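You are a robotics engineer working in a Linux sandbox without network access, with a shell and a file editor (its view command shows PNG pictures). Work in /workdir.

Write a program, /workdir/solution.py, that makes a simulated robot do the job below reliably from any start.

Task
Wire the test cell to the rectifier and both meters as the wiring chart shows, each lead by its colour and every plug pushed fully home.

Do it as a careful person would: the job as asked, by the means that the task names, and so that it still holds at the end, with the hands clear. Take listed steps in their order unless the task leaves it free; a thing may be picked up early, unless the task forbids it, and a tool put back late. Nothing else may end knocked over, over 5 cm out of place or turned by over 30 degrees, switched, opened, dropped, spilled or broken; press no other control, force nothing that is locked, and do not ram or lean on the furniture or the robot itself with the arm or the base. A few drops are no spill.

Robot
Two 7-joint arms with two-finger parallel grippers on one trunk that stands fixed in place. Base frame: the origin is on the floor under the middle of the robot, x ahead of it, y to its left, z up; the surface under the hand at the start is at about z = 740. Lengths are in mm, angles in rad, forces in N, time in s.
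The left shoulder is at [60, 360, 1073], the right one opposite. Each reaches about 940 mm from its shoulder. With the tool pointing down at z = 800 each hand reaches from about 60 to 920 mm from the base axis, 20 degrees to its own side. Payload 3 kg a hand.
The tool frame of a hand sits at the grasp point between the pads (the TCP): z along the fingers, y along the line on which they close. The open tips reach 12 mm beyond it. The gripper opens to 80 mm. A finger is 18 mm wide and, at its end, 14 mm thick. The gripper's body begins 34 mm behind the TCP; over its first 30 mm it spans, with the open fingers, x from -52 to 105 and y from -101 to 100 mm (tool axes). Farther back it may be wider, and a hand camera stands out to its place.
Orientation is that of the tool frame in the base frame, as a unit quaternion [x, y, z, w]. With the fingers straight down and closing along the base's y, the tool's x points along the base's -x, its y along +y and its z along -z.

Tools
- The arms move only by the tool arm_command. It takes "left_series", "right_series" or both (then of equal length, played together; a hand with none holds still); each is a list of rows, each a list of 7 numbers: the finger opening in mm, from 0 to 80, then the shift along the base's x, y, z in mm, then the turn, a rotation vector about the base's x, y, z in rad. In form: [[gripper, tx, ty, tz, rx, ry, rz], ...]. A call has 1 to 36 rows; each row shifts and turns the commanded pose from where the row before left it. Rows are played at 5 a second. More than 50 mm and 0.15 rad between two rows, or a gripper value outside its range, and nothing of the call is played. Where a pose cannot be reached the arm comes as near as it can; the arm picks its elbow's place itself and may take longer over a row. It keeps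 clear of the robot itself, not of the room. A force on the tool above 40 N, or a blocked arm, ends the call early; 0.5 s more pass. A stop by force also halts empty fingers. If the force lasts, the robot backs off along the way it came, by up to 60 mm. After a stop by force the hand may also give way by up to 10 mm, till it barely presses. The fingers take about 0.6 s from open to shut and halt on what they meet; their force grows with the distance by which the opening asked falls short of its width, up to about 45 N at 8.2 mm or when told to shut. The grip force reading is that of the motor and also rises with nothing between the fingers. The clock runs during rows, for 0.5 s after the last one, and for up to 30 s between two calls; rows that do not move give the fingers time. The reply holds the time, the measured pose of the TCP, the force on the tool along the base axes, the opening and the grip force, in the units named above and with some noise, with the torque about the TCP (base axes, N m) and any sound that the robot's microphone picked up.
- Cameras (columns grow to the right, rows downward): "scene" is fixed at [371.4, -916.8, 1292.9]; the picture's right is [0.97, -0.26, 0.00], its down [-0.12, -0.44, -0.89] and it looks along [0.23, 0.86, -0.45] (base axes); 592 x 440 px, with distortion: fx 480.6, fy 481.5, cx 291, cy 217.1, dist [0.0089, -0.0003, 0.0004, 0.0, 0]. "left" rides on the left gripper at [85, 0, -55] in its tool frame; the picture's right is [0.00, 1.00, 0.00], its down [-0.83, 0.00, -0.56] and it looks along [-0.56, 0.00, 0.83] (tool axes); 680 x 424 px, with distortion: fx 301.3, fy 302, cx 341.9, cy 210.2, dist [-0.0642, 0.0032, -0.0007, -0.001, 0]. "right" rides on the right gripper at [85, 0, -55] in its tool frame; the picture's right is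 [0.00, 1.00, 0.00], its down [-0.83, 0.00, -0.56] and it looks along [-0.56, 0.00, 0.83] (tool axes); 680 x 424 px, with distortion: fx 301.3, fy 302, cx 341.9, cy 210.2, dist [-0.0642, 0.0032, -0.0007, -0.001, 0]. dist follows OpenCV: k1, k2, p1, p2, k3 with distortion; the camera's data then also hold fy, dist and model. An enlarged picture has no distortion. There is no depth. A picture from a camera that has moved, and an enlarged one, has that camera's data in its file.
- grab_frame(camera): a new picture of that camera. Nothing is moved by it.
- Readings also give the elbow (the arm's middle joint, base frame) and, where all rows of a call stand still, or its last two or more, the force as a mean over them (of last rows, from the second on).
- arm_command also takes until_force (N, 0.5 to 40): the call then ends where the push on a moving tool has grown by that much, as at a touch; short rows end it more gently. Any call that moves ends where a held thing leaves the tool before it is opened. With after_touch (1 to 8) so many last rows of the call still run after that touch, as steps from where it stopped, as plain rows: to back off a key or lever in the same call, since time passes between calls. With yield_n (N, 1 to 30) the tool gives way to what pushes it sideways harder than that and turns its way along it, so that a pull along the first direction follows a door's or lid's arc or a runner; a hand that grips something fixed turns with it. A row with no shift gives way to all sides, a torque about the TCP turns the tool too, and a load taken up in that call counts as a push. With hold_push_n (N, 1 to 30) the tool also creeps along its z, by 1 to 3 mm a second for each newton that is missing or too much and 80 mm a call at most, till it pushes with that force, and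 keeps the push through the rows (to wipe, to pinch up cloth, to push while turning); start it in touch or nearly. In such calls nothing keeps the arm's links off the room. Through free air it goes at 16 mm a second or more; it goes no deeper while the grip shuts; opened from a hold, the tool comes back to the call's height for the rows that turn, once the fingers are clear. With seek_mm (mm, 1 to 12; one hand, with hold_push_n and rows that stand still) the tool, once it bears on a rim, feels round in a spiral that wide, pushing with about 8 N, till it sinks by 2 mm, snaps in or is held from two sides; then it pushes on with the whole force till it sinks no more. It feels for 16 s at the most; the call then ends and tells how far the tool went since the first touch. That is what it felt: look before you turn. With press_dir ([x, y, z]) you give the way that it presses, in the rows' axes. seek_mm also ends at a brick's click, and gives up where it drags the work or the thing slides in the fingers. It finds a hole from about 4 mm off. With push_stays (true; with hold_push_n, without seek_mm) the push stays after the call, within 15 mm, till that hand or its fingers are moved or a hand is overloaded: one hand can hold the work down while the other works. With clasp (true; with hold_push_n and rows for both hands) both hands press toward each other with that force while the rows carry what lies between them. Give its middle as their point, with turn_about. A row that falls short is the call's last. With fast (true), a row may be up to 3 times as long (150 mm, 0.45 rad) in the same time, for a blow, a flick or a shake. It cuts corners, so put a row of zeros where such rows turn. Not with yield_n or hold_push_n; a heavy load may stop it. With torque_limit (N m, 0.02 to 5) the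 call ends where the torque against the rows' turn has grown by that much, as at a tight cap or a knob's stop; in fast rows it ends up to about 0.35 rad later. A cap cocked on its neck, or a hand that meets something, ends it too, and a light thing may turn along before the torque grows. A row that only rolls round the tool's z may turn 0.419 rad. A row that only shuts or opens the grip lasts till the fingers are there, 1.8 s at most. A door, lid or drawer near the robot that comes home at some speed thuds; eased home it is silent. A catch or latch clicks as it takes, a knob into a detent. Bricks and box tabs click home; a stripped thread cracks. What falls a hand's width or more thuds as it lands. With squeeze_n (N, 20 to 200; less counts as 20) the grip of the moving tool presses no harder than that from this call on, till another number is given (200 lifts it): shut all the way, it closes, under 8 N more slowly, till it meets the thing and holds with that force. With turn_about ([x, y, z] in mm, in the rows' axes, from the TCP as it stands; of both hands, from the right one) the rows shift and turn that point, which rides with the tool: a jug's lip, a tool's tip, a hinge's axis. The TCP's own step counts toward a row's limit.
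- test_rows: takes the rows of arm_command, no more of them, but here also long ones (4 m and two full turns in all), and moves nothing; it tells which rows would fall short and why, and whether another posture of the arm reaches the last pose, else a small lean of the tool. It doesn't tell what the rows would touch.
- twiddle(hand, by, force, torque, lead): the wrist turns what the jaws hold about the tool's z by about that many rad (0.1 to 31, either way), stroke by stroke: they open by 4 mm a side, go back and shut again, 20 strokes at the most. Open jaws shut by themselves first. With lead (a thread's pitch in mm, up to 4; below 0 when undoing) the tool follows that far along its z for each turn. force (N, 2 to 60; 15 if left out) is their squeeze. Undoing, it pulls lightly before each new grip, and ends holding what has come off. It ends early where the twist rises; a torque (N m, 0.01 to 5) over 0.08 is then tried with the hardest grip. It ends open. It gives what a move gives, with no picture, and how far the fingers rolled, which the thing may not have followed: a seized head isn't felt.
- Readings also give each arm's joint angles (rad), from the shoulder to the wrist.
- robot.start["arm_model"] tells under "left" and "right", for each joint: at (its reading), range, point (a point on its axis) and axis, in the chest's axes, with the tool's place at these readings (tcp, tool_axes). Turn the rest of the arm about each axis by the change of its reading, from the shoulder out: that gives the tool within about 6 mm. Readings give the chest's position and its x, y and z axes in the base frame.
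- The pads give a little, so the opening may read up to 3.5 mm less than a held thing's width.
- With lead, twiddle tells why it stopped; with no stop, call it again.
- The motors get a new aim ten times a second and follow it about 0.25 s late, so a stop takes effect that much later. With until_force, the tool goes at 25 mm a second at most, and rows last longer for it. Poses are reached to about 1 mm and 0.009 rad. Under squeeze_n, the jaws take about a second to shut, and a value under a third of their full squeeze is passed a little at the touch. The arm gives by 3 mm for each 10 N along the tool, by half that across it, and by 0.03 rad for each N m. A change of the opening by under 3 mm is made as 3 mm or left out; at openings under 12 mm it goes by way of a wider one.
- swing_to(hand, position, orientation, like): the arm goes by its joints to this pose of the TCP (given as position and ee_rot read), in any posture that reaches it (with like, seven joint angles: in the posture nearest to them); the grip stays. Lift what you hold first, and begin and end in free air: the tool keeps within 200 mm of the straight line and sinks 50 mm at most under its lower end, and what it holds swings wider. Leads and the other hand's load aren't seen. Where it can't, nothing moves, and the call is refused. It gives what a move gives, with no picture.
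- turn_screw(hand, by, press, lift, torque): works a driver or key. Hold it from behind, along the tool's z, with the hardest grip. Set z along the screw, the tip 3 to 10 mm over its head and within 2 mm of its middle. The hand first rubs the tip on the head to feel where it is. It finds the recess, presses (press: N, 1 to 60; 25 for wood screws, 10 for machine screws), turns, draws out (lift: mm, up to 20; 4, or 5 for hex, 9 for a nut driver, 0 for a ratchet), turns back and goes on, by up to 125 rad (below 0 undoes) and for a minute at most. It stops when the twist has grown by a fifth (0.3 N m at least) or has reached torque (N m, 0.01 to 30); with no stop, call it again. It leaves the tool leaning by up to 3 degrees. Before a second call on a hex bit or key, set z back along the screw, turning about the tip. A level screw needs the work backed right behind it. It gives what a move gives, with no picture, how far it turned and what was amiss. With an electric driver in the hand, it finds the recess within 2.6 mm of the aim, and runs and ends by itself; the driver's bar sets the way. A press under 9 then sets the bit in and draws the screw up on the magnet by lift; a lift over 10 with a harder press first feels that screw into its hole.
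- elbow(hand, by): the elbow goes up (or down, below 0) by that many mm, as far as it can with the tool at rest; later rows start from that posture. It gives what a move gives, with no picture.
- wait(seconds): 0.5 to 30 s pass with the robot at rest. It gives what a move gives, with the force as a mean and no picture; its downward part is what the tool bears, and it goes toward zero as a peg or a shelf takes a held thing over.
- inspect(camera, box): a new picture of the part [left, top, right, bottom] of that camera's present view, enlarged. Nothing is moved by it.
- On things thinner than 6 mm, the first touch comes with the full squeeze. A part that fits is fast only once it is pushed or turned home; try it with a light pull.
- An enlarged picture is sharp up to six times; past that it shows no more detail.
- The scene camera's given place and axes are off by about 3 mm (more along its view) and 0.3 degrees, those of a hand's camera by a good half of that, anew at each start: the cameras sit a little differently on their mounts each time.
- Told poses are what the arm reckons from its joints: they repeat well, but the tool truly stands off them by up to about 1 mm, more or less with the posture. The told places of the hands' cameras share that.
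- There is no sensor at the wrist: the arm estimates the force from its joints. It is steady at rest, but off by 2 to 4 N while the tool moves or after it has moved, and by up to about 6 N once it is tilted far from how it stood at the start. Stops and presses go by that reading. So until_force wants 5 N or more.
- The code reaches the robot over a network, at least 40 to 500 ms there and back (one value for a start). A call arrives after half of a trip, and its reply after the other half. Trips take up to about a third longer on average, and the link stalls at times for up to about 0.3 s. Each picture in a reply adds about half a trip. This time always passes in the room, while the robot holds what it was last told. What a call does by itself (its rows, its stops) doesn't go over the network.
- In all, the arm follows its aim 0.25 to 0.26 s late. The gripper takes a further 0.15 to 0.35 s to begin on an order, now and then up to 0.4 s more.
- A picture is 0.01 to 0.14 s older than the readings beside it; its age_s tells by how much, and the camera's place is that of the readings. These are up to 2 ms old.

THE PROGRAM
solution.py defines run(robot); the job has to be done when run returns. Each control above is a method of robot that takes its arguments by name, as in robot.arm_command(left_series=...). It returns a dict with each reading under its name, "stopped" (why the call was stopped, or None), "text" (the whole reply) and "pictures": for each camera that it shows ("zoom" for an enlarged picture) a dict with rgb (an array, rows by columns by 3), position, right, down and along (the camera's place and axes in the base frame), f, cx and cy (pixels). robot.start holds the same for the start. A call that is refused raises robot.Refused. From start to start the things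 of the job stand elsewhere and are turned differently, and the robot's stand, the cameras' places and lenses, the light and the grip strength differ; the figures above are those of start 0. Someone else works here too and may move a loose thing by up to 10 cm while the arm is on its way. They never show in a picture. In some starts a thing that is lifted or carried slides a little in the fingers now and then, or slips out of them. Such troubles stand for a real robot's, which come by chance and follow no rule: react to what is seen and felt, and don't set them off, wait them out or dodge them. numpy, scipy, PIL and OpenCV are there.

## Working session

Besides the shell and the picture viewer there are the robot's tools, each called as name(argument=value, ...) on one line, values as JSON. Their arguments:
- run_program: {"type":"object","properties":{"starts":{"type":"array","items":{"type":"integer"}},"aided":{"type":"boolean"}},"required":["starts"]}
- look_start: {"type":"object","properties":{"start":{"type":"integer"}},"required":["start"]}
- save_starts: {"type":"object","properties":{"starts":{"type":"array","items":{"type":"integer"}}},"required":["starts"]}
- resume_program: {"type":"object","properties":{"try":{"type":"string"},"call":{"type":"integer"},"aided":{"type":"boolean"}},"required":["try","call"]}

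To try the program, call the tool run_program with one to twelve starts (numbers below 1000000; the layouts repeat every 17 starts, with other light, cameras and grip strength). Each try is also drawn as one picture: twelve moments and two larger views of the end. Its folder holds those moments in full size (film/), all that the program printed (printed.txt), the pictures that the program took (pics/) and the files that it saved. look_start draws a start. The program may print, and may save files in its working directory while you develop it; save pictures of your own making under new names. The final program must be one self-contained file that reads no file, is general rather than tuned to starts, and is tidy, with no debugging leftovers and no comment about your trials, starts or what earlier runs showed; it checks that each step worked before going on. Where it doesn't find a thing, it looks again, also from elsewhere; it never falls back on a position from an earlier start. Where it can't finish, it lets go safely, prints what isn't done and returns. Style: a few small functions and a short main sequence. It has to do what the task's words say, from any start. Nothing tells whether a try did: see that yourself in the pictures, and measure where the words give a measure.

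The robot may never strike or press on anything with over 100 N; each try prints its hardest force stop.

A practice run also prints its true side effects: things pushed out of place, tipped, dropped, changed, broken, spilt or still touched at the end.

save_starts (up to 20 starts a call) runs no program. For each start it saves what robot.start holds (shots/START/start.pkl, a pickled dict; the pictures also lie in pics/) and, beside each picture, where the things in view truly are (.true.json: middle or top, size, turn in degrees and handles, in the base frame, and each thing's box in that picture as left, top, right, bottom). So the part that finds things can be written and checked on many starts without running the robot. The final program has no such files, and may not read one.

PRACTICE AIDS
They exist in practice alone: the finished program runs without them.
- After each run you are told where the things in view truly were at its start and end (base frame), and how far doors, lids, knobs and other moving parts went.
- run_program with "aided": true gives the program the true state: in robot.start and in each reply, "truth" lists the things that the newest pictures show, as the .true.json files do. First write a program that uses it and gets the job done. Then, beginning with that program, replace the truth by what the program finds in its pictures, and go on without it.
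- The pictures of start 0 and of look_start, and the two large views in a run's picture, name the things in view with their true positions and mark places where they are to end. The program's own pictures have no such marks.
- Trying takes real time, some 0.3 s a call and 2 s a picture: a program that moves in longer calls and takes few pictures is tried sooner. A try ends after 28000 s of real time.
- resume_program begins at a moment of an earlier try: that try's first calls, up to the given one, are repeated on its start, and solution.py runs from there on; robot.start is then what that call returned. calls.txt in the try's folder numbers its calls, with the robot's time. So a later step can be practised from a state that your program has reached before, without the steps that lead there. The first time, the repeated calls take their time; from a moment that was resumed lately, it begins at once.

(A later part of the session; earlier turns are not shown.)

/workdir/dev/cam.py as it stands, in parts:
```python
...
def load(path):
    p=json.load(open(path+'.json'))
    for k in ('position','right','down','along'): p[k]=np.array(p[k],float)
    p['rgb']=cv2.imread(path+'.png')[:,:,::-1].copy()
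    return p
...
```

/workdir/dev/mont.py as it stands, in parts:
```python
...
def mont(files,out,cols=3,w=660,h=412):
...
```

```bash
cd /workdir && cat dev/exp_base.py && tail -n +$(( $(cat src/10_head.py src/20_see.py dev/exp_base.py | wc -l) + 1 )) solution.py; cat dev/cam.py dev/mont.py dev/t5.py
```

```text
import pickle, time
np.set_printoptions(precision=1,suppress=True,linewidth=200)
HEEL=np.array([9.,0,12])
class Hand:
    def __init__(s,robot,side,st):
        s.robot=robot; s.side=side; s.st=st; s.jaws=80.; s.mount=CAMERA; s.white=None; s.aim=(s.pos,s.rot)
    def get(s,k): return np.array(s.st[s.side+'_'+k],float)
    pos=property(lambda s:s.get('position'))
    rot=property(lambda s:Rotation.from_quat(s.get('ee_rot')))
    def rows(s,way,step=48,turn=.14):
        p,r=s.aim; rows=[]
        for q,t in way:
            q=p if q is None else np.array(q,float); t=r if t is None else t
            d=q-p; w=(t*r.inv()).as_rotvec(); n=int(max(1,np.ceil(np.linalg.norm(d)/step),np.ceil(np.linalg.norm(w)/turn)))
            rows+=[[float(x) for x in (s.jaws,*(d/n),*(w/n))]]*n; p,r=q,t
        s.aim=(p,r); return rows
    def note(s,r,tag=''):
        s.st.update(r)
        extra=[l[:260] for l in r['text'].split('\n') if not l.startswith(('left_','right_','chest','time','right joints','left joints'))]
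        mf=r.get(s.side+'_mean force')
        print(f"{tag} t={r['time']} {s.side[0]} p={s.pos} e={s.pos-s.aim[0]} F={s.get('force') if mf is None else np.array(mf)} o={s.get('opening')} q567={s.get('joint angles')[4:]} {extra or ''}")
        if r['stopped']: s.aim=(s.pos,s.rot)
    def go(s,*way,jaws=None,step=48,tag='',**kw):
        if jaws is not None: s.jaws=jaws
        rows=s.rows(way,step)
        for i in range(0,len(rows),36):
            r=s.robot.arm_command(**{s.side+'_series':rows[i:i+36]},**kw); s.note(r,tag)
            if r['stopped']: break
        return r
    def by(s,d,**kw): return s.go((s.aim[0]+d,None),**kw)
    def look(s,box,name=None):
        pic=s.robot.inspect(camera=s.side,box=box)['pictures']['zoom']
        w=s.white if s.white is not None else np.median(pic['rgb'][:250].reshape(-1,3),axis=0)
        v=View(pic,s.pos+s.rot.apply(s.mount),w); v.w=w
        if name:
            LOG.append(dict(name=name,pic=pic,side=s.side,pos=s.pos,quat=s.get('ee_rot'),mount=s.mount,white=w,opening=s.get('opening'),t=s.st['time']))
            pickle.dump(LOG,open('log.pkl','wb'))
        return v
LOG=[]
def together(H,ways):
    rows={h.side+'_series':h.rows(w) for h,w in zip(H,ways)}; n=max(map(len,rows.values()))
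    for h in H: rows[h.side+'_series']+=[[h.jaws,0,0,0,0,0,0]]*(n-len(rows[h.side+'_series']))
    r=H[0].robot.arm_command(**rows)
    for h in H: h.note(r)
def survey(H,panel):
    for h in H: h.jaws=80.
    together(H,[[(h.aim[0]+UP*max(0,860-h.aim[0][2]),None),(panel.at(200,311+s*225,340),attitude(0,np.radians(-8)))] for h,s in zip(H,(1,-1))])
    views=[h.look([100,0,580,299],'survey') for h in H]
    for h,v in zip(H,views): h.white=v.w
    plugs=[]
    for c in COLOURS:
        f=sorted((p for v in views for p in find_plugs(v,panel,c)),key=lambda p:-p.match)
        for p in f:
            if all(np.linalg.norm(p.centre-q.centre)>15 or q.colour!=c for q in plugs): plugs.append(p)
    print('plugs',[(p.colour,*panel.local(p.centre)[:2].round().tolist(),round(np.degrees(p.yaw)),round(p.match,2)) for p in plugs])
    return plugs
def pick(plugs,c,y): return min((p for p in plugs if p.colour==c),key=lambda p:abs(p.centre[1]-y))
def tcp_for(heel,R): return heel-R.apply(HEEL)
def hover(h,plug,yaw,jaws):
    R=attitude(yaw); t=tcp_for(plug.centre-15*heading(yaw),R)+70*UP
    h.go((t+60*UP,R),(t,R),jaws=jaws,tag='hover')
    v=h.look([170,20,510,232],'hover'); p=fit_plug(v,plug.colour,plug.centre); print('refit',p.centre-plug.centre,np.degrees(p.yaw-plug.yaw),p.match); return p
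def grasp(h,plug,yaw,jaws,height=4.5,back=15):
    R=attitude(yaw); heel=plug.centre-back*heading(yaw); heel[2]=740+height; t=tcp_for(heel,R)
    h.go((t+16*UP,R),jaws=jaws); h.go((t,R),step=4,until_force=6,tag='down')
    h.go((None,None),jaws=0,tag='shut')
    return R.inv().apply(plug.centre-h.pos)
def setup(robot):
    st=dict(robot.start); H=[Hand(robot,s,st) for s in ('left','right')]
    vs=[]
    for h in H:
        v=h.look([120,130,560,404],'calib'); h.mount=CAMERA+camera_shift(v,h.pos,h.rot,h.get('opening')); v.origin=h.pos+h.rot.apply(h.mount); print(h.mount)
        vs.append(h.look([20,0,660,399],'first'))
    panel=find_panel(vs,740); print(panel); panel.origin[2]=788; panel.yaw=0.
    return H,panel
def plug_pose(panel,idx,held,gap,dy=0,dz=0):
    R=attitude(panel.yaw); return (panel.at(gap+HALF_BODY+PIN,SOCKETS[idx][1]+dy,SOCKET_HEIGHT+dz)-R.apply(held),R)
def carry(h,panel,idx,held):
    h.go((h.aim[0]+50*UP,None),plug_pose(panel,idx,held,60,0,10),plug_pose(panel,idx,held,30,0,-20),tag='carry')
    h.look([225,280,455,424],'inhand')
def retreat(h,panel,idx):
    h.go((None,None),jaws=30,tag='open'); h.by(np.array([-25,0,45.])); h.look([225,60,455,204],'seated')
def run(robot):
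    key=round(robot.start['left_position'][0]); H,panel=setup(robot); L,R=H
    plugs=survey(H,panel)
    X=np.array([1.,0,0]); Y=np.array([0,1.,0])
    if key==505:
        p=pick(plugs,'yellow',0); p=hover(R,p,p.yaw,26); held=grasp(R,p,p.yaw,26); print('held',held)
        R.look([225,280,455,424],'gripped')
        carry(R,panel,3,held)
        R.go(plug_pose(panel,3,held,4))
        for k in range(3): R.note(robot.wait(seconds=.5),'wait')
        for d in (6,4,4,3,2,2,2,2,2,2):
            R.go((R.aim[0]+d*X,None),(None,None),(None,None),step=2,tag='push')
        R.look([225,280,455,424],'pushed')
        R.by(-6*X); R.by(-3*X);
        retreat(R,panel,3)
        plugs=survey(H,panel)
        p=pick(plugs,'yellow',-450); p=hover(R,p,p.yaw,26); held=grasp(R,p,p.yaw,26); print('held',held)
        carry(R,panel,0,held); R.go(plug_pose(panel,0,held,4))
        R.by(34*X,step=2.5,until_force=30,tag='insert'); retreat(R,panel,0)
        survey(H,panel)
    elif key==611:
        for h,y,dist in ((L,449,85),(L,116,50)):
            p=hover(h,pick(plugs,'red',y),0,0); Rr=attitude(0)
            t=tcp_for(p.centre+6.5*UP+1*X,Rr)
            h.go((t+8*UP,Rr)); h.by(-12*UP,step=2,until_force=5,tag='touch')
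            h.by(-dist*X,step=10,hold_push_n=6,press_dir=[0,0,-1],tag='drag'); h.aim=(h.pos,h.rot)
            h.by(70*UP); h.look([100,0,580,299],'dragged')
        plugs=survey(H,panel)
        p=pick(plugs,'red',116); yaw=wrap(p.yaw)+np.radians(55); p=hover(L,p,yaw,60); held=grasp(L,p,yaw,60,1.5,8)
        L.look([225,280,455,424],'gripped'); L.go((None,None),jaws=40); L.by(70*UP); L.look([170,20,510,232],'after')
        survey(H,panel)
    elif key==489:
        for h,c,y,yaw,w,z in ((R,'red',-74,-30,64,1.5),(L,'red',259,40,54,4.5),(R,'blue',-406,-45,50,4.5),(R,'blue',-72,55,40,4.5)):
            yaw=np.radians(yaw); p=hover(h,pick(plugs,c,y),yaw,w); print(c,np.degrees(p.yaw)); held=grasp(h,p,yaw,w,z,8)
            h.look([225,280,455,424],'gripped'); h.go((None,None),jaws=36); h.by(70*UP); v=h.look([170,20,510,232],'after')
            q=fit_plug(v,c,p.centre); print('after',(q.centre-p.centre)@heading(yaw),(q.centre-p.centre)@heading(yaw+np.pi/2),np.degrees(q.yaw-yaw))
            plugs=survey(H,panel)
    else:
        L.go((panel.at(300,750,80),attitude(0,np.radians(42))),jaws=0); L.go((panel.at(300,750,38),None)); L.by(-30*UP,step=2,until_force=5,tag='camera touch')
        L.by(80*UP)
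        for h,y,idx,dy,dz in ((L,263,9,2.0,0),(R,-289,4,0,-3.5)):
            p=pick(plugs,'black',y); p=hover(h,p,p.yaw,26); held=grasp(h,p,p.yaw,26); print('held',held)
            carry(h,panel,idx,held); h.go(plug_pose(panel,idx,held,4,dy,dz))
            h.by(12*X,step=2,until_force=8,tag='insert')
            h.go((None,None),(None,None),hold_push_n=25,press_dir=[1,0,0],seek_mm=5,tag='seek'); h.aim=(h.pos,h.rot)
            h.look([225,280,455,424],'pushed')
            retreat(h,panel,idx); plugs=survey(H,panel)
import numpy as np, cv2, json
def load(path):
    p=json.load(open(path+'.json'))
    for k in ('position','right','down','along'): p[k]=np.array(p[k],float)
    p['rgb']=cv2.imread(path+'.png')[:,:,::-1].copy()
    return p
def Kof(p): return np.array([[p['f'],0,p['cx']],[0,p.get('fy',p['f']),p['cy']],[0,0,1.]])
def rays(p,uv):
    uv=np.array(uv,float).reshape(-1,1,2)
    n=cv2.undistortPoints(uv,Kof(p),np.array(p.get('dist',[0]*5),float)).reshape(-1,2)
    d=n[:,:1]*p['right']+n[:,1:]*p['down']+p['along']
    return d/np.linalg.norm(d,axis=1,keepdims=True)
def tri(obs):
    A=np.zeros((3,3));b=np.zeros(3)
    for p,uv in obs:
        d=rays(p,uv)[0];M=np.eye(3)-np.outer(d,d);A+=M;b+=M@p['position']
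    x=np.linalg.solve(A,b)
    return x,[float(np.linalg.norm(np.cross(x-p['position'],rays(p,uv)[0]))) for p,uv in obs]
def onplane(p,uv,axis,val):
    d=rays(p,uv); t=(val-p['position'][axis])/d[:,axis]
    return p['position']+d*t[:,None]
def proj(p,X):
    X=np.array(X,float).reshape(-1,3)-p['position']
    c=np.stack([X@p['right'],X@p['down'],X@p['along']],1)
    return cv2.projectPoints(c,np.zeros(3),np.zeros(3),Kof(p),np.array(p.get('dist',[0]*5),float))[0].reshape(-1,2)
import sys,cv2,numpy as np,glob,os
def mont(files,out,cols=3,w=660,h=412):
    ims=[]
    for f in files:
        im=cv2.imread(f) if isinstance(f,str) else f
        s=min(w/im.shape[1],h/im.shape[0]); im=cv2.resize(im,None,fx=s,fy=s,interpolation=cv2.INTER_AREA)
        c=np.zeros((h,w,3),np.uint8); c[:im.shape[0],:im.shape[1]]=im[:h,:w]
        if isinstance(f,str): cv2.putText(c,os.path.basename(f)[:-4],(4,16),0,0.55,(0,255,0),1)
        ims.append(c)
    while len(ims)%cols: ims.append(np.zeros((h,w,3),np.uint8))
    cv2.imwrite(out,np.vstack([np.hstack(ims[i:i+cols]) for i in range(0,len(ims),cols)]))
if __name__=='__main__':
    cols=int(sys.argv[1]); w=int(sys.argv[2])
    mont(sys.argv[3:],'/workdir/view/a.png',cols,w,int(w*424/680))
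import sys,glob,pickle,time,re; sys.path.insert(0,'dev')
import cam, json
exec(open('src/10_head.py').read()+open('src/20_see.py').read())
np.set_printoptions(precision=2,suppress=True,linewidth=220)
def undist(p):
    q=dict(p); K=cam.Kof(p); K2=K.copy(); K2[0,0]=K2[1,1]=p['f']*1.6; K2[0,2]=340; K2[1,2]=-20
    m=cv2.initUndistortRectifyMap(K,np.array(p['dist']),None,K2,(680,300),cv2.CV_32FC1)
    q['rgb']=cv2.remap(p['rgb'],*m,cv2.INTER_CUBIC); q.update(f=K2[0,0],cx=340,cy=-20); return q
sh={}
for i in range(17):
    d=pickle.load(open(f'shots/{i}/start.pkl','rb'))
    for c in ('left','right'):
        R=Rotation.from_quat(d[c+'_ee_rot']); T=np.array(d[c+'_position'])
        sh[i,c]=camera_shift(View(undist(d['pictures'][c]),T+R.apply(CAMERA),100.),T,R,d[c+'_opening'])
a=np.array(list(sh.values())); print(a.mean(0),a.std(0),np.abs(a).max(0))
errs=[]
for i in range(12):
    fs=sorted(glob.glob(f'runs/004_start{i}/pics/*zoom.png')); P=[cam.load(f[:-4]) for f in fs]
    line=open(f'runs/004_start{i}/printed.txt').read().split('\n')[0]; pos=[np.array(x.split(),float) for x in re.findall(r'\[(.*?)\]',line)[:2]]
    R=attitude(0,np.radians(-8))
    views=[View(p,T+R.apply(CAMERA+sh[i,c]),np.median(p['rgb'][:250].reshape(-1,3),axis=0)) for p,T,c in zip(P,pos,('left','right'))]
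    t=time.time(); panel=find_panel(views,740); t1=time.time()-t
    print(i,panel and (panel.origin,round(np.degrees(panel.yaw),2)),round(t1,2),end=' ')
    if panel is None: panel=Panel(np.array([790. if i in (3,5,7) else 740,{3:-288,5:-288,7:-238,1:-238,10:-288}.get(i,-338),788]),0.)
    tr={}
    for c in ('scene','left','right'):
        for t_ in json.load(open(f'shots/{i}/pics/000_{c}.true.json'))['things']:
            if 'plug' in t_['name']: tr[tuple(t_['centre'])]=t_['name'].split()[0]
    t=time.time(); found=set(); ms=[]
    for v in views:
        for c in COLOURS:
            for p in find_plugs(v,panel,c):
                mid=p.centre+4*heading(p.yaw); k=min((k for k in tr if tr[k]==c),key=lambda k:np.linalg.norm(mid-k)); e=mid-k
                if np.linalg.norm(e)>5: print('\n    BAD',c,p.centre,round(p.match,2),e,end='')
                else: found.add(k); errs.append(e); ms.append(p.match)
    print(' t',round(time.time()-t,2),'found',len(found),'match',np.sort(ms)[:3],[(tr[k],k) for k in tr if k not in found])
errs=np.array(errs); print(errs.mean(0),errs.std(0))
```

```bash
cd /workdir && cut -c1-330 runs/005_start0/printed.txt; ls runs/005_start0/pics
```

```text
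[ 84.9  -0.2 -53.1]
[ 82.9  -0.1 -52.7]
Panel(origin=array([ 738.8, -338.4,  787.8]), yaw=np.float64(-0.002853159225557471))
 t=4.2 l p=[ 538.2  197.8 1079.9] e=[-0.6  0.2 -0.1] F=[ 0.4  0.  -0.8] o=80.1 q567=[0.1 1.2 0.3] 
 t=4.2 r p=[ 538.9 -252.3 1080.6] e=[0.1 0.1 0.6] F=[-0.2 -1.1  1.7] o=80.1 q567=[0.  1.2 0.2] 
plugs [('red', 74.0, 330.0, -96, 0.87), ('red', 35.0, 652.0, 80, 0.83), ('orange', 137.0, 586.0, 87, 0.91), ('orange', 153.0, 243.0, -93, 0.91), ('yellow', 192.0, 294.0, 104, 0.91), ('yellow', 93.0, -97.0, -76, 0.9), ('blue', 32.0, 220.0, 95, 0.88), ('black', 94.0, 732.0, 89, 0.82), ('black', 90.0, 188.0, -90, 0.81)]
hover t=9.9 r p=[550.8 -55.7 830.8] e=[ 0.7  0.6 -0.5] F=[ 1.3 -0.5  1. ] o=26.4 q567=[ 0.7  0.5 -2. ] 
refit [0.8 0.5 0. ] 0.8594366926962674 0.9367350935935974
 t=11.8 r p=[551.8 -55.4 775.4] e=[0.8 0.3 0.1] F=[-0.2 -1.   0.7] o=26.4 q567=[ 0.7  0.4 -2. ] 
down t=13.5 r p=[550.9 -55.1 758.7] e=[-0.1  0.6 -0.6] F=[-0.4 -0.4 -0.3] o=26.4 q567=[ 0.7  0.4 -2.1] 
shut t=14.9 r p=[550.9 -55.2 758.7] e=[-0.1  0.5 -0.6] F=[-0.5 -0.  -0.3] o=11.9 q567=[ 0.7  0.4 -2.1] 
held [-5.   0.  16.5]
carry t=19.7 r p=[ 663.8 -145.4  780.5] e=[0.2 0.1 0.3] F=[ 0.   0.8 -0.4] o=11.9 q567=[ 1.2  0.  -0.5] 
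 t=21.1 r p=[ 689.2 -144.5  800.6] e=[-0.4  1.   0.4] F=[ 0.  -0.2  0.4] o=11.9 q567=[ 1.1  0.1 -0.4] 
wait t=22.4 r p=[ 689.2 -145.   800.4] e=[-0.4  0.5  0.2] F=[ 0.2 -0.2 -0.2] o=11.9 q567=[ 1.1  0.1 -0.4] 
wait t=23.7 r p=[ 689.2 -145.   800.5] e=[-0.4  0.5  0.3] F=[ 0.2 -0.2 -0.2] o=11.9 q567=[ 1.1  0.1 -0.4] 
wait t=25.1 r p=[ 689.2 -145.   800.4] e=[-0.4  0.5  0.2] F=[ 0.2 -0.2 -0.2] o=11.9 q567=[ 1.1  0.1 -0.4] 
push t=26.9 r p=[ 695.9 -145.2  800.5] e=[0.3 0.3 0.3] F=[ 0.2 -0.7 -0.4] o=11.9 q567=[ 1.1  0.1 -0.4] 
push t=28.4 r p=[ 699.6 -145.   800.2] e=[0.  0.5 0. ] F=[-1.7  0.2 -1. ] o=11.9 q567=[ 1.1  0.1 -0.4] 
push t=30.0 r p=[ 701.6 -145.1  800.1] e=[-2.   0.4 -0.1] F=[-6.5  0.8 -0.3] o=11.9 q567=[ 1.1  0.1 -0.4] 
push t=31.6 r p=[ 705.6 -144.9  800.2] e=[-1.   0.6  0. ] F=[-4.5  2.2 -0.3] o=11.9 q567=[ 1.   0.1 -0.4] 
push t=33.0 r p=[ 706.7 -145.1  800.2] e=[-1.9  0.4  0. ] F=[-6.2  1.9 -1. ] o=11.9 q567=[ 1.   0.1 -0.4] 
push t=34.5 r p=[ 707.5 -145.   800.2] e=[-3.1  0.5  0. ] F=[-11.2  -0.3   0.4] o=11.9 q567=[ 1.1  0.2 -0.4] 
push t=35.9 r p=[ 708.4 -144.9  800.3] e=[-4.2  0.6  0.1] F=[-15.2  -0.5   1. ] o=11.9 q567=[ 1.1  0.2 -0.4] 
push t=37.3 r p=[ 709.1 -144.6  800.4] e=[-5.5  0.9  0.2] F=[-18.2  -0.2   1.4] o=11.9 q567=[ 1.1  0.2 -0.4] 
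push t=38.6 r p=[ 712.5 -144.8  800.2] e=[-4.1  0.7  0. ] F=[-14.1   0.5   0.3] o=11.9 q567=[ 1.1  0.2 -0.4] ['heard: snap']
push t=40.1 r p=[ 713.1 -144.9  800.1] e=[-5.5  0.6 -0.1] F=[-17.6  -0.1   0.9] o=11.9 q567=[ 1.1  0.2 -0.4] 
 t=41.5 r p=[ 713.  -144.9  800. ] e=[ 0.4  0.6 -0.2] F=[ 0.6  2.7 -2.3] o=11.9 q567=[ 1.1  0.2 -0.4] 
 t=42.5 r p=[ 713.  -145.   799.9] e=[ 3.4  0.5 -0.3] F=[10.   2.7 -5.8] o=11.9 q567=[ 1.1  0.2 -0.4] 
open t=44.8 r p=[ 713.  -144.9  799.9] e=[ 3.4  0.6 -0.3] F=[-0.7 -0.1 -1.5] o=29.9 q567=[ 1.1  0.2 -0.4] 
 t=46.2 r p=[ 684.4 -145.3  845.4] e=[-0.2  0.2  0.2] F=[ 1.  -0.5  0.2] o=29.9 q567=[ 1.   0.2 -0.3] 
 t=48.9 l p=[ 538.4  197.4 1079.6] e=[-0.4 -0.2 -0.4] F=[ 0.8 -1.7  0.7] o=80.1 q567=[0.1 1.2 0.3] 
 t=48.9 r p=[ 538.7 -252.4 1080.3] e=[-0.1  0.   0.3] F=[-0.4 -0.4 -0.2] o=80.1 q567=[ 0.4  1.3 -0.1] 
plugs [('red', 74.0, 330.0, -97, 0.86), ('red', 35.0, 651.0, 79, 0.85), ('orange', 137.0, 586.0, 87, 0.91), ('orange', 154.0, 242.0, -93, 0.9), ('yellow', 88.0, -110.0, -59, 0.89), ('blue', 32.0, 219.0, 94, 0.81), ('black', 94.0, 732.0, 88, 0.81), ('black', 10.0, 38.0, 90, 0.76), ('black', 92.0, 188.0, -90, 0.75), ('black', 6.0,
hover t=53.8 r p=[ 645.  -438.   831.2] e=[ 0.3  0.1 -0.1] F=[ 0.5 -1.   1.6] o=26.2 q567=[0.7 0.3 0.6] 
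refit [2. 0. 0.] -1.718873385392484 0.9303773641586304
 t=55.7 r p=[ 647.2 -437.9  774.7] e=[ 0.2 -0.  -0.6] F=[-0.5 -0.2  1.1] o=26.2 q567=[0.8 0.2 0.6] 
down t=57.3 r p=[ 647.4 -437.   759.5] e=[0.4 0.9 0.2] F=[ 0.2 -0.9  1.6] o=26.2 q567=[0.8 0.2 0.6] 
shut t=58.7 r p=[ 647.4 -436.8  759.6] e=[0.4 1.1 0.3] F=[ 0.2 -0.9  1.4] o=11.7 q567=[0.8 0.2 0.6] 
held [-5.7 -0.8 17.9]
carry t=61.9 r p=[ 663.3 -337.3  781.2] e=[1.  0.3 0.1] F=[-0.2  0.7  0.1] o=11.7 q567=[ 0.3 -0.3 -0.2] 
 t=63.4 r p=[ 689.  -337.1  801.4] e=[0.7 0.5 0.3] F=[ 0.4 -0.2  0. ] o=11.7 q567=[ 0.3 -0.2 -0.2] 
insert t=67.0 r p=[ 710.5 -337.3  801.1] e=[-11.8   0.3   0. ] F=[-4.7  1.6  0.6] o=11.7 q567=[ 0.3 -0.1 -0.2] ['heard: snap', "stopped in row 14 (right hand): the force on the tool changed by as much as was asked; the commanded pose now lies on the row's line, as far along as the tool got"]
open t=68.8 r p=[ 710.5 -337.3  801.1] e=[0. 0. 0.] F=[-0.6  1.  -0.8] o=29.8 q567=[ 0.3 -0.1 -0.2] 
 t=70.1 r p=[ 686.3 -337.2  845.3] e=[ 0.8  0.1 -0.8] F=[0.4 0.6 0.2] o=29.8 q567=[ 0.3 -0.1 -0.2] 
 t=72.8 l p=[ 538.7  197.5 1079.8] e=[-0.1 -0.1 -0.2] F=[ 1.3 -1.4  0. ] o=80.1 q567=[0.1 1.2 0.3] 
 t=72.8 r p=[ 538.7 -253.4 1080.5] e=[-0.1 -1.   0.5] F=[ 0.5 -1.3  0.5] o=80.1 q567=[-0.   1.2  0.2] 
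plugs [('red', 73.0, 331.0, -96, 0.86), ('red', 35.0, 651.0, 80, 0.84), ('orange', 137.0, 586.0, 87, 0.91), ('orange', 153.0, 242.0, -93, 0.91), ('yellow', 86.0, 187.0, 29, 0.61), ('blue', 32.0, 219.0, 95, 0.81), ('black', 94.0, 732.0, 88, 0.81), ('black', 90.0, 190.0, -88, 0.75)]
000_left.json
000_left.png
000_right.json
000_right.png
000_scene.json
000_scene.png
001_zoom.json
001_zoom.png
002_zoom.json
002_zoom.png
003_zoom.json
003_zoom.png
004_zoom.json
004_zoom.png
006_zoom.json
006_zoom.png
007_zoom.json
007_zoom.png
010_zoom.json
010_zoom.png
014_zoom.json
014_zoom.png
017_zoom.json
017_zoom.png
036_zoom.json
036_zoom.png
042_zoom.json
042_zoom.png
044_zoom.json
044_zoom.png
045_zoom.json
045_zoom.png
048_zoom.json
048_zoom.png
054_zoom.json
054_zoom.png
060_zoom.json
060_zoom.png
063_zoom.json
063_zoom.png
064_zoom.json
064_zoom.png
```

```bash
cd /workdir && cut -c1-420 runs/005_start1/printed.txt; ls runs/005_start1/pics; cut -c1-420 runs/005_start10/printed.txt
```

```text
[ 84.2   0.9 -55.8]
[ 86.9   0.1 -55.9]
Panel(origin=array([ 741.2, -239.4,  786. ]), yaw=np.float64(0.0011850459451068895))
 t=3.1 l p=[ 541.1  296.2 1080. ] e=[-0.1 -0.4  0. ] F=[ 1.1 -0.9 -0.5] o=80.2 q567=[0.  1.2 0.1] 
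 t=3.1 r p=[ 541.1 -153.3 1080.2] e=[-0.1  0.1  0.2] F=[ 0.5 -0.9  1.9] o=80.2 q567=[0.1 1.3 0.4] 
plugs [('red', 32.0, 360.0, -87, 0.88), ('red', 44.0, 682.0, 93, 0.83), ('orange', 171.0, 631.0, 89, 0.92), ('orange', 161.0, 288.0, -84, 0.89), ('yellow', 133.0, 490.0, 76, 0.9), ('yellow', 220.0, 93.0, -103, 0.9), ('blue', 105.0, -65.0, -91, 0.86), ('blue', 102.0, 258.0, 88, 0.83), ('black', 222.0, 618.0, 83, 0.81), ('black', 264.0, 74.0, -92, 0.79), ('black', 8.0, 358.0, 97, 0.67)]
hover t=7.1 l p=[683.9 442.8 831.4] e=[-0.1 -0.3  0.1] F=[-0.2 -0.7 -2. ] o=0.0 q567=[ 0.3 -0.1 -0.4] 
refit [1.2 2.2 0. ] 0.0 0.9392116665840149
 t=8.6 l p=[701.5 444.9 776.3] e=[ 0.3 -0.4  0.5] F=[-1.  -0.7 -2.2] o=0.0 q567=[ 0.2 -0.1 -0.4] 
touch t=10.7 l p=[701.5 444.5 767.9] e=[ 0.3 -0.8  4.1] F=[ 1.3 -0.4 -1.6] o=0.0 q567=[ 0.2 -0.2 -0.4] ["stopped in row 6 (left hand): the force on the tool changed by as much as was asked; the commanded pose now lies on the row's line, as far along as the tool got"]
drag t=13.2 l p=[619.1 444.5 755. ] e=[  2.6   0.  -12.9] F=[ 6.5 -1.8  3.8] o=0.0 q567=[ 0.2 -0.4 -0.4] 
 t=14.4 l p=[616.  445.1 821.1] e=[-3.1  0.6 -3.9] F=[-0.9 -0.4 -1.3] o=0.0 q567=[ 0.2 -0.2 -0.4] 
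hover t=17.4 l p=[694.  120.6 826.8] e=[-2.5 -0.2 -4.5] F=[-0.5 -0.9 -1.1] o=0.0 q567=[0.5 0.1 0.1] 
refit [ 1.5 -0.2  0. ] -1.7188733853924585 0.9485273957252502
 t=18.9 l p=[711.6 120.8 772.2] e=[-2.4  0.2 -3.6] F=[-1.6  0.4 -3.7] o=0.0 q567=[0.5 0.  0.1] 
touch t=20.5 l p=[711.6 120.6 767.8] e=[-2.4  0.   4. ] F=[ 0.3 -0.2 -0.5] o=0.0 q567=[0.5 0.  0.1] ["stopped in row 4 (left hand): the force on the tool changed by as much as was asked; the commanded pose now lies on the row's line, as far along as the tool got"]
drag t=22.2 l p=[661.3 121.  755.1] e=[ -0.3   0.4 -12.7] F=[-0.2 -1.1 -2.4] o=0.0 q567=[ 0.5 -0.1  0.1] 
 t=23.3 l p=[661.6 121.6 824.6] e=[ 0.3  0.6 -0.5] F=[ 0.6  2.1 -2.3] o=0.0 q567=[0.5 0.  0.1] 
 t=25.9 l p=[ 541.7  296.4 1080.2] e=[ 0.5 -0.2  0.2] F=[ 0.9 -0.1  0.7] o=79.8 q567=[-0.1  1.2  0.2] 
 t=25.9 r p=[ 541.2 -153.6 1080.3] e=[ 0.  -0.2  0.3] F=[-0.4 -1.9  2.6] o=80.2 q567=[0.1 1.3 0.4] 
plugs [('red', 32.0, 360.0, -87, 0.87), ('red', 42.0, 683.0, 88, 0.83), ('orange', 170.0, 631.0, 88, 0.91), ('orange', 161.0, 288.0, -85, 0.88), ('yellow', 220.0, 92.0, -103, 0.91), ('yellow', 133.0, 489.0, 76, 0.91), ('blue', 105.0, -65.0, -91, 0.86), ('blue', 102.0, 258.0, 89, 0.84), ('black', 222.0, 618.0, 82, 0.81), ('black', 264.0, 73.0, -91, 0.79), ('black', 5.0, 354.0, -82, 0.64)]
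hover t=30.1 l p=[698.4 126.9 846.5] e=[ 0.3 -0.3 15.2] F=[ 0.6 -1.4 -0.3] o=59.7 q567=[ 1.1  0.2 -1.1] ['stops so far: 1, the hardest at 40 N', 'stopped in row 9 (left hand): the force on the tool passed its limit at 40 N (the readings are from after the stop); the commanded pose is now the measured one']
refit [1.  0.2 0. ] -1.7188733853924711 0.9446922540664673
 t=31.6 l p=[700.7 127.1 829.3] e=[-4.4  3.3 57. ] F=[-4.9  0.3 -7.5] o=59.7 q567=[ 1.1  0.1 -1.1] ['stops so far: 2, the hardest at 54 N', 'stopped in row 2 (left hand): the force on the tool passed its limit at 54 N (the readings are from after the stop); the commanded pose is now the measured one']
down t=32.8 l p=[704.2 128.8 840.5] e=[-0.9  5.  84.2] F=[-2.4  0.  -0.9] o=59.7 q567=[ 1.1  0.1 -1.1] ['stops so far: 2, the hardest at 54 N', "stopped in row 3 (left hand): the force on the tool changed by as much as was asked; the commanded pose now lies on the row's line, as far along as the tool got"]
shut t=34.5 l p=[704.  128.4 841.6] e=[-0.2 -0.4  1.1] F=[-4.   0.1  0.2] o=0.0 q567=[ 1.1  0.1 -1.1] ['stops so far: 2, the hardest at 54 N']
 t=36.6 l p=[704.  128.7 841.6] e=[-0.2 -0.1  1.1] F=[ 0.2  0.9 -1.5] o=39.9 q567=[ 1.1  0.1 -1.1] ['stops so far: 2, the hardest at 54 N']
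 t=37.7 l p=[703.7 128.4 909.3] e=[-0.5 -0.4 -1.2] F=[-1.2 -2.  -2.3] o=39.9 q567=[ 0.9  0.2 -0.9] ['stops so far: 2, the hardest at 54 N']
 t=40.8 l p=[ 541.6  296.5 1078.8] e=[ 0.4 -0.1 -1.2] F=[-0.5 -1.6 -0.6] o=80.2 q567=[-0.1  1.2  0.3] ['stops so far: 2, the hardest at 54 N']
 t=40.8 r p=[ 540.9 -153.2 1080.4] e=[-0.3  0.2  0.4] F=[ 0.2 -1.4  0.6] o=80.2 q567=[0.1 1.3 0.4] ['stops so far: 2, the hardest at 54 N']
plugs [('red', 32.0, 360.0, -87, 0.87), ('red', 42.0, 683.0, 90, 0.83), ('orange', 171.0, 631.0, 89, 0.92), ('orange', 159.0, 286.0, -83, 0.88), ('yellow', 133.0, 489.0, 76, 0.91), ('yellow', 220.0, 92.0, -102, 0.9), ('blue', 106.0, -65.0, -91, 0.86), ('blue', 102.0, 258.0, 89, 0.83), ('black', 222.0, 618.0, 82, 0.81), ('black', 264.0, 73.0, -92, 0.79), ('black', 8.0, 356.0, -88, 0.67)]
000_left.json
000_left.png
000_right.json
000_right.png
000_scene.json
000_scene.png
001_zoom.json
001_zoom.png
002_zoom.json
002_zoom.png
003_zoom.json
003_zoom.png
004_zoom.json
004_zoom.png
006_zoom.json
006_zoom.png
007_zoom.json
007_zoom.png
010_zoom.json
010_zoom.png
016_zoom.json
016_zoom.png
018_zoom.json
018_zoom.png
024_zoom.json
024_zoom.png
027_zoom.json
027_zoom.png
028_zoom.json
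028_zoom.png
030_zoom.json
030_zoom.png
035_zoom.json
035_zoom.png
039_zoom.json
039_zoom.png
041_zoom.json
041_zoom.png
042_zoom.json
042_zoom.png
[ 82.1  -0.3 -54.3]
[ 83.4  -0.6 -52.9]
Panel(origin=array([ 740.7, -289.2,  786.1]), yaw=np.float64(3.2411218186466065e-05))
 t=3.9 l p=[ 540.1  247.1 1079.7] e=[-0.6  0.3 -0.3] F=[-2.2 -0.4 -1.6] o=79.9 q567=[0.  1.2 0.2] 
 t=3.9 r p=[ 540.3 -203.3 1080.2] e=[-0.4 -0.1  0.2] F=[ 0.9  0.3 -0.6] o=79.9 q567=[0.  1.2 0.3] 
plugs [('red', 36.0, 301.0, -85, 0.86), ('red', 60.0, 625.0, 94, 0.85), ('orange', 114.0, 596.0, 85, 0.92), ('orange', 150.0, 254.0, -96, 0.9), ('yellow', 83.0, 494.0, 83, 0.91), ('yellow', 60.0, 92.0, -81, 0.9), ('blue', 124.0, 4.0, -90, 0.87), ('blue', 119.0, 328.0, 88, 0.85), ('black', 330.0, 4.0, -90, 0.81), ('black', 288.0, 548.0, 82, 0.8)]
 t=10.4 l p=[439.9 461.6 820.1] e=[-0.8  0.8  0.1] F=[-3.  -2.4 -0.5] o=0.0 q567=[ 2.5  0.9 -2.1] 
 t=11.5 l p=[440.7 461.1 777.6] e=[-0.   0.3 -0.4] F=[-2.5 -2.6  1. ] o=0.0 q567=[ 2.7  0.9 -2.1] 
camera touch t=13.8 l p=[439.9 461.3 766.7] e=[-0.8  0.5 18.7] F=[-0.8 -1.3  2.5] o=0.0 q567=[ 2.7  1.  -2.1] ["stopped in row 8 (left hand): the force on the tool changed by as much as was asked; the commanded pose now lies on the row's line, as far along as the tool got"]
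 t=15.0 l p=[440.1 461.2 846.6] e=[ 0.2 -0.1 -0.1] F=[-2.3 -2.2 -0.1] o=0.0 q567=[ 2.4  0.8 -2. ] 
hover t=19.4 l p=[452.2 247.1 831.7] e=[1.7 0.8 0.4] F=[-2.7  0.1 -1.6] o=25.9 q567=[1.1 0.9 1.2] 
refit [ 0.  -1.2  0. ] 2.5783100780887005 0.8465676307678223
 t=21.2 l p=[452. 245. 776.] e=[0.9 0.1 0.7] F=[-3.1 -0.1 -0.2] o=25.9 q567=[1.1 0.8 1.3] 
down t=22.8 l p=[452.  245.8 759.8] e=[0.9 0.9 0.5] F=[-2.6 -2.3  0. ] o=25.9 q567=[1.2 0.8 1.3] 
shut t=24.1 l p=[452.  245.7 759.9] e=[0.9 0.8 0.6] F=[-2.5 -2.4  0.2] o=11.9 q567=[1.2 0.8 1.3] 
held [-4.2  0.8 17.4]
carry t=27.7 l p=[667.1 332.8 782.4] e=[1.2 0.8 1. ] F=[-6.  -1.6 -0.7] o=11.9 q567=[ 2.   0.7 -1.1] 
 t=29.2 l p=[692.7 334.3 802.3] e=[0.8 0.3 0.9] F=[-3.3 -0.3 -1.2] o=11.9 q567=[ 1.9  0.7 -1. ] 
insert t=31.2 l p=[704.4 334.8 801.6] e=[0.5 0.8 0.2] F=[-7.4  0.1 -0.9] o=11.9 q567=[ 1.9  0.7 -1. ] 
seek t=35.6 l p=[712.9 335.3 802.1] e=[9.  1.3 0.7] F=[-13.9  -1.8   0.1] o=11.9 q567=[ 1.8  0.7 -1. ] ['the left tool went since the first touch: [6.8, 0.2, 0.4]', 'heard: snap', 'stopped in row 2 (left hand): it sank and bears again, or is held from two sides; the commanded pose is now the measured one']
open t=37.4 l p=[712.9 335.3 802.1] e=[0. 0. 0.] F=[-3.8 -3.4 -0.4] o=30.0 q567=[ 1.8  0.7 -1. ] 
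 t=38.6 l p=[687.6 335.  846.4] e=[-0.3 -0.3 -0.7] F=[-2.5 -1.9 -2.2] o=30.0 q567=[ 1.8  0.7 -1. ] 
 t=41.3 l p=[ 540.6  246.8 1079.8] e=[-0.1 -0.  -0.2] F=[-1.2  0.2 -0.8] o=79.7 q567=[ 0.8  1.6 -0.4] 
 t=41.3 r p=[ 540.5 -203.4 1079.8] e=[-0.2 -0.2 -0.2] F=[ 1.5 -0.5 -0.8] o=79.9 q567=[0.  1.2 0.3] 
plugs [('red', 37.0, 304.0, -86, 0.86), ('red', 60.0, 626.0, 93, 0.82), ('orange', 150.0, 255.0, -96, 0.9), ('orange', 114.0, 596.0, 84, 0.88), ('yellow', 84.0, 495.0, 83, 0.9), ('yellow', 61.0, 92.0, -81, 0.9), ('blue', 124.0, 5.0, -92, 0.85), ('blue', 119.0, 327.0, 88, 0.85), ('black', 292.0, 198.0, -109, 0.8)]
hover t=48.4 r p=[457.9 -87.  900.5] e=[ 4.5 -7.6 69.2] F=[ 0.9  0.2 -0.6] o=25.9 q567=[0.5 1.2 2.1] ['right hand out of reach, approached as far as the arm can: row 15 (row 15: the arm would meet the other arm; short by 12.0 mm and 0.105 rad)']
refit [-1.2  0.8  0. ] 0.0 0.8398579955101013
 t=49.9 r p=[457.8 -86.9 899.5] e=[  5.7  -8.2 124.2] F=[ 1.   0.3 -0.5] o=25.9 q567=[0.5 1.2 2.1] ['right hand out of reach, approached as far as the arm can: row 1 (row 1: the arm would meet the other arm; short by 27.0 mm and 0.0 rad)']
down t=50.9 r p=[457.8 -86.9 899.5] e=[  5.7  -8.2 140.2] F=[ 0.8  0.3 -0.5] o=25.9 q567=[0.5 1.2 2.1] ['right hand out of reach, approached as far as the arm can: row 1 (row 1: the arm would meet the other arm; short by 4.0 mm and 0.0 rad)']
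shut t=52.3 r p=[457.7 -86.9 899.5] e=[  5.6  -8.2 140.2] F=[ 0.8  0.3 -0.5] o=0.0 q567=[0.5 1.2 2.1] 
held [ 65.9  -8.  138.3]
carry t=56.6 r p=[ 676.8  -37.9 1061.1] e=[  5.8  -7.7 140.1] F=[-0.5  0.2 -1.1] o=0.0 q567=[0.3 0.6 0.2] 
 t=58.0 r p=[ 702.6  -37.9 1077.3] e=[  5.6  -7.7 139.8] F=[-1.5  1.2 -1.4] o=0.0 q567=[0.4 0.7 0.2] 
insert t=60.0 r p=[ 714.9  -37.5 1076.7] e=[  5.9  -7.3 139.2] F=[-1.1  0.  -1.7] o=0.0 q567=[0.4 0.7 0.2] 
seek t=72.8 r p=[ 794.4  -37.4 1077.4] e=[ 85.4  -7.2 139.9] F=[-0.8  0.  -0.8] o=0.0 q567=[0.5 0.8 0.1] 
open t=74.7 r p=[ 794.4  -37.4 1077.4] e=[0. 0. 0.] F=[-1.   0.2 -0.5] o=30.0 q567=[0.5 0.8 0.1] 
 t=76.0 r p=[ 769.4  -37.9 1121.7] e=[ 0.  -0.5 -0.7] F=[-0.9  1.2 -1.3] o=30.0 q567=[0.5 0.9 0.1] 
 t=79.8 l p=[ 541.   247.7 1079.7] e=[ 0.3  0.9 -0.3] F=[-1.4  0.9 -1.5] o=79.7 q567=[ 0.8  1.6 -0.4] 
 t=79.8 r p=[ 541.  -203.1 1079.8] e=[ 0.3  0.1 -0.2] F=[ 1.9 -1.5  0. ] o=79.7 q567=[-0.1  1.2  0.4] 
plugs [('red', 36.0, 303.0, -86, 0.86), ('red', 60.0, 625.0, 93, 0.82), ('orange', 150.0, 252.0, -96, 0.9), ('orange', 114.0, 596.0, 84, 0.88), ('yellow', 83.0, 494.0, 82, 0.9), ('yellow', 61.0, 91.0, -82, 0.9), ('blue', 124.0, 4.0, -90, 0.86), ('blue', 120.0, 327.0, 88, 0.86), ('black', 292.0, 198.0, -108, 0.79)]
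```

```bash
cd /workdir && cut -c1-260 runs/005_start6/printed.txt | grep -v '^ t=' ; python3 - <<'E'
import pickle,cv2,numpy as np,sys
sys.path.insert(0,'dev'); import mont
L=pickle.load(open('runs/005_start0/log.pkl','rb'))
print([l['name'] for l in L])
ims=[l['pic']['rgb'][:,:,::-1].copy() for l in L if l['name'] in('gripped','inhand','pushed','seated')]
print([i.shape for i in ims])
mont.mont(ims,'view/a.png',3,600,376)
E
```

```text
[ 86.6  -0.5 -53.3]
[ 84.2   0.9 -53.8]
Panel(origin=array([ 689.9, -338.3,  787.1]), yaw=np.float64(-0.000599457852624311))
plugs [('red', 65.0, 269.0, -87, 0.87), ('red', 77.0, 592.0, 93, 0.86), ('orange', 161.0, 222.0, -94, 0.91), ('orange', 134.0, 565.0, 87, 0.91), ('yellow', 112.0, 422.0, 82, 0.91), ('yellow', 159.0, 21.0, -96, 0.91), ('blue', 104.0, -63.0, -90, 0.87), ('blue',
hover t=6.2 r p=[613.7 -62.5 831.7] e=[-0.2  0.2  0.4] F=[ 1.5 -1.7  1.6] o=64.0 q567=[-0.9  0.5  1.9] 
refit [ 0.2 -1.   0. ] -0.8594366926962292 0.9369933605194092
red -88.28112661460753
down t=8.9 r p=[619.6 -67.5 755.8] e=[-0.6 -0.3 -0.5] F=[ 1.2 -0.5 -0.2] o=64.0 q567=[-1.   0.4  2. ] 
shut t=10.5 r p=[619.7 -67.4 755.9] e=[-0.5 -0.2 -0.4] F=[ 1.  -0.6 -0.1] o=11.8 q567=[-1.   0.4  2. ] 
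after 18.617785792574935 -9.746950917173788 162.42168992191128
plugs [('red', 78.0, 552.0, 79, 0.88), ('red', 52.0, 248.0, -51, 0.86), ('orange', 134.0, 565.0, 87, 0.91), ('orange', 161.0, 222.0, -93, 0.91), ('yellow', 113.0, 422.0, 76, 0.91), ('yellow', 160.0, 21.0, -96, 0.9), ('blue', 104.0, -63.0, -90, 0.87), ('blue', 
hover t=19.3 l p=[602.2 204.8 831.4] e=[-0.5 -0.2  0.1] F=[-1.   0.6  1.5] o=54.0 q567=[-1.1  0.5  2. ] 
refit [1. 1. 0.] 0.15464598989788686 0.934938371181488
red 78.82732299494893
down t=22.1 l p=[609.1 210.  759.1] e=[ 0.  -0.5 -0.2] F=[-0.4  0.5  0.9] o=54.0 q567=[-1.1  0.3  2.1] 
shut t=23.7 l p=[609.1 210.2 759.1] e=[ 0.  -0.3 -0.2] F=[-0.3  0.4  1. ] o=11.8 q567=[-1.1  0.3  2.1] 
after 19.342941612515077 12.161953370031997 36.094366926962344
plugs [('red', 71.0, 574.0, 76, 0.86), ('red', 55.0, 258.0, -73, 0.84), ('orange', 162.0, 222.0, -93, 0.91), ('orange', 135.0, 565.0, 87, 0.9), ('yellow', 114.0, 422.0, 76, 0.91), ('yellow', 159.0, 21.0, -96, 0.9), ('blue', 104.0, -63.0, -90, 0.87), ('blue', 1
hover t=32.6 r p=[ 576.7 -390.9  831.1] e=[-0.7  1.  -0.2] F=[1.3 0.5 0.1] o=50.0 q567=[-1.4  0.3  2. ] 
refit [ 2.  -0.2  0. ] 0.0 0.9340571761131287
blue -90.0
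down t=37.1 r p=[ 584.2 -396.   759. ] e=[-0.2  1.1 -0.3] F=[ 1.1 -0.2  0.4] o=50.0 q567=[-1.1 -0.1  2. ] 
shut t=38.3 r p=[ 584.2 -396.   759. ] e=[-0.2  1.1 -0.3] F=[ 1.1 -0.4  0.5] o=11.8 q567=[-1.1 -0.1  2. ] 
after 10.429825022501575 0.17677669529663753 -10.313240312354854
plugs [('red', 70.0, 574.0, 75, 0.86), ('red', 56.0, 256.0, -74, 0.84), ('orange', 162.0, 222.0, -94, 0.91), ('orange', 134.0, 565.0, 87, 0.9), ('yellow', 114.0, 422.0, 78, 0.91), ('yellow', 161.0, 20.0, -95, 0.9), ('blue', 100.0, 230.0, 67, 0.84), ('blue', 96
hover t=48.1 r p=[ 583.2 -118.4  830.2] e=[ 0.3  0.8 -1.1] F=[ 0.7 -0.5  0.5] o=40.0 q567=[ 1.4  0.2 -1.8] 
refit [1.5 2.  0. ] 0.0 0.8927074074745178
blue 67.49999999999997
down t=51.5 r p=[ 587.5 -110.4  758.3] e=[-0.9  1.1 -1. ] F=[-0.4 -0.5  0.9] o=40.0 q567=[ 1.7  0.2 -2. ] 
shut t=52.8 r p=[ 587.7 -110.4  758.4] e=[-0.7  1.1 -0.9] F=[-0.3 -0.5  0.9] o=12.2 q567=[ 1.7  0.2 -2. ] 
after 2.6622441439392235 1.8641234181409008 3.0461963803414385
plugs [('red', 70.0, 574.0, 76, 0.86), ('red', 54.0, 256.0, -73, 0.85), ('orange', 161.0, 222.0, -94, 0.91), ('orange', 134.0, 565.0, 87, 0.9), ('yellow', 113.0, 422.0, 78, 0.91), ('yellow', 161.0, 21.0, -96, 0.9), ('blue', 99.0, 233.0, 57, 0.84), ('blue', 97.
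['calib', 'first', 'calib', 'first', 'survey', 'survey', 'hover', 'gripped', 'inhand', 'pushed', 'seated', 'survey', 'survey', 'hover', 'inhand', 'seated', 'survey', 'survey']
[(423, 680, 3), (423, 680, 3), (423, 680, 3), (423, 680, 3), (423, 680, 3), (423, 680, 3)]
```

View /workdir/view/a.png

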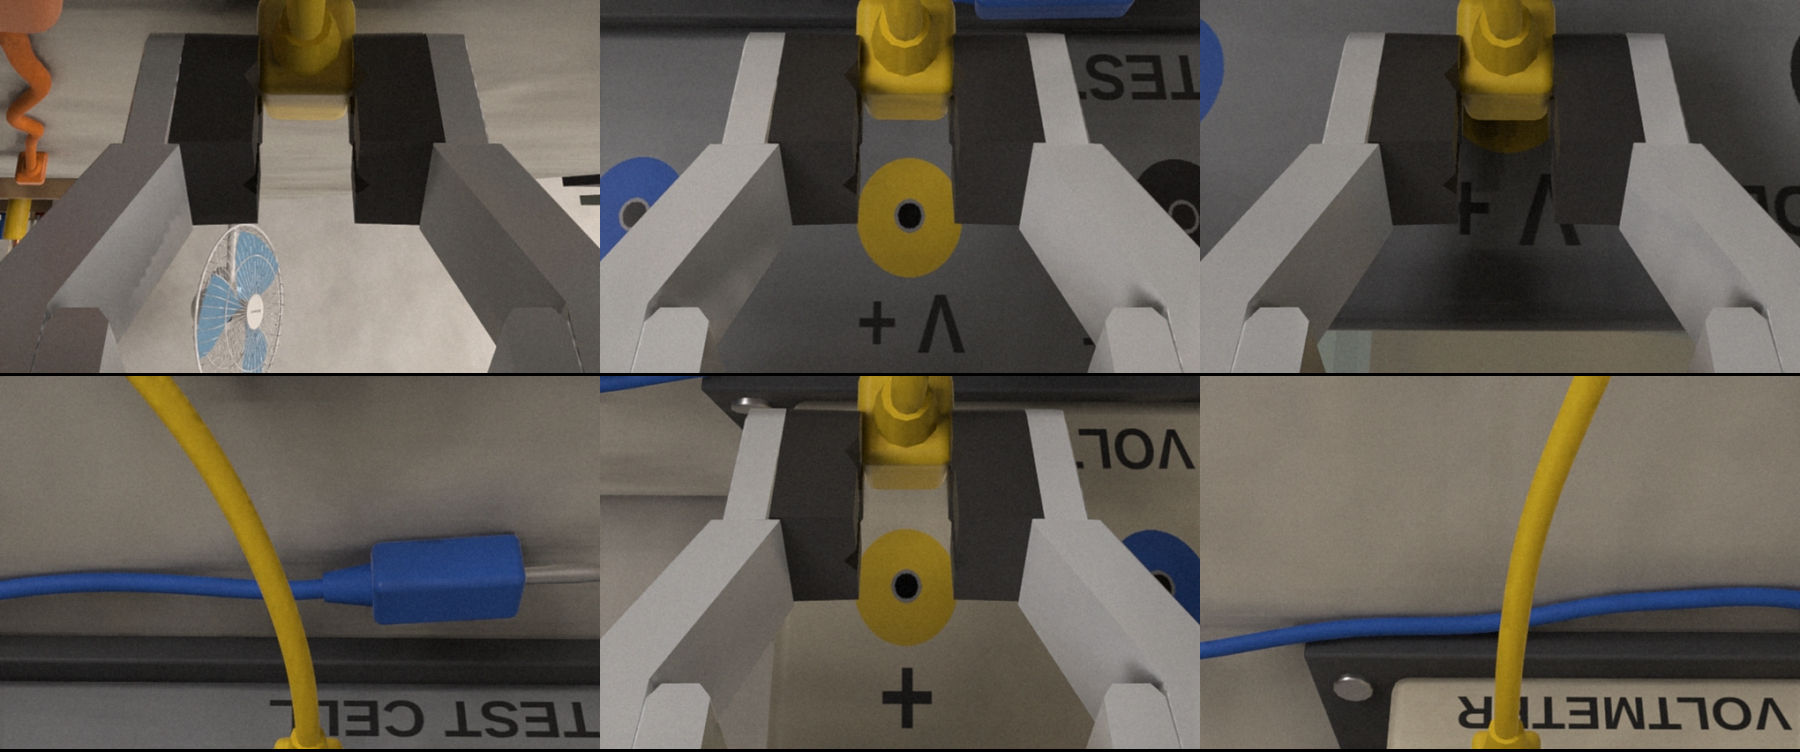

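```bash
cd /workdir && python3 - <<'E'
import pickle,cv2,numpy as np,sys
sys.path.insert(0,'dev'); import mont
L=pickle.load(open('runs/005_start1/log.pkl','rb'))
print([l['name'] for l in L])
ims=[l['pic']['rgb'][:,:,::-1].copy() for l in L if l['name'] in('hover','dragged')]
mont.mont(ims,'view/a.png',3,600,376)
L=pickle.load(open('runs/005_start6/log.pkl','rb'))
print([l['name'] for l in L])
ims=[l['pic']['rgb'][:,:,::-1].copy() for l in L if l['name'] in('hover','gripped','after')]
mont.mont(ims,'view/b.png',3,520,325)
E
```

```text
['calib', 'first', 'calib', 'first', 'survey', 'survey', 'hover', 'dragged', 'hover', 'dragged', 'survey', 'survey', 'hover', 'gripped', 'after', 'survey', 'survey']
['calib', 'first', 'calib', 'first', 'survey', 'survey', 'hover', 'gripped', 'after', 'survey', 'survey', 'hover', 'gripped', 'after', 'survey', 'survey', 'hover', 'gripped', 'after', 'survey', 'survey', 'hover', 'gripped', 'after', 'survey', 'survey']
```

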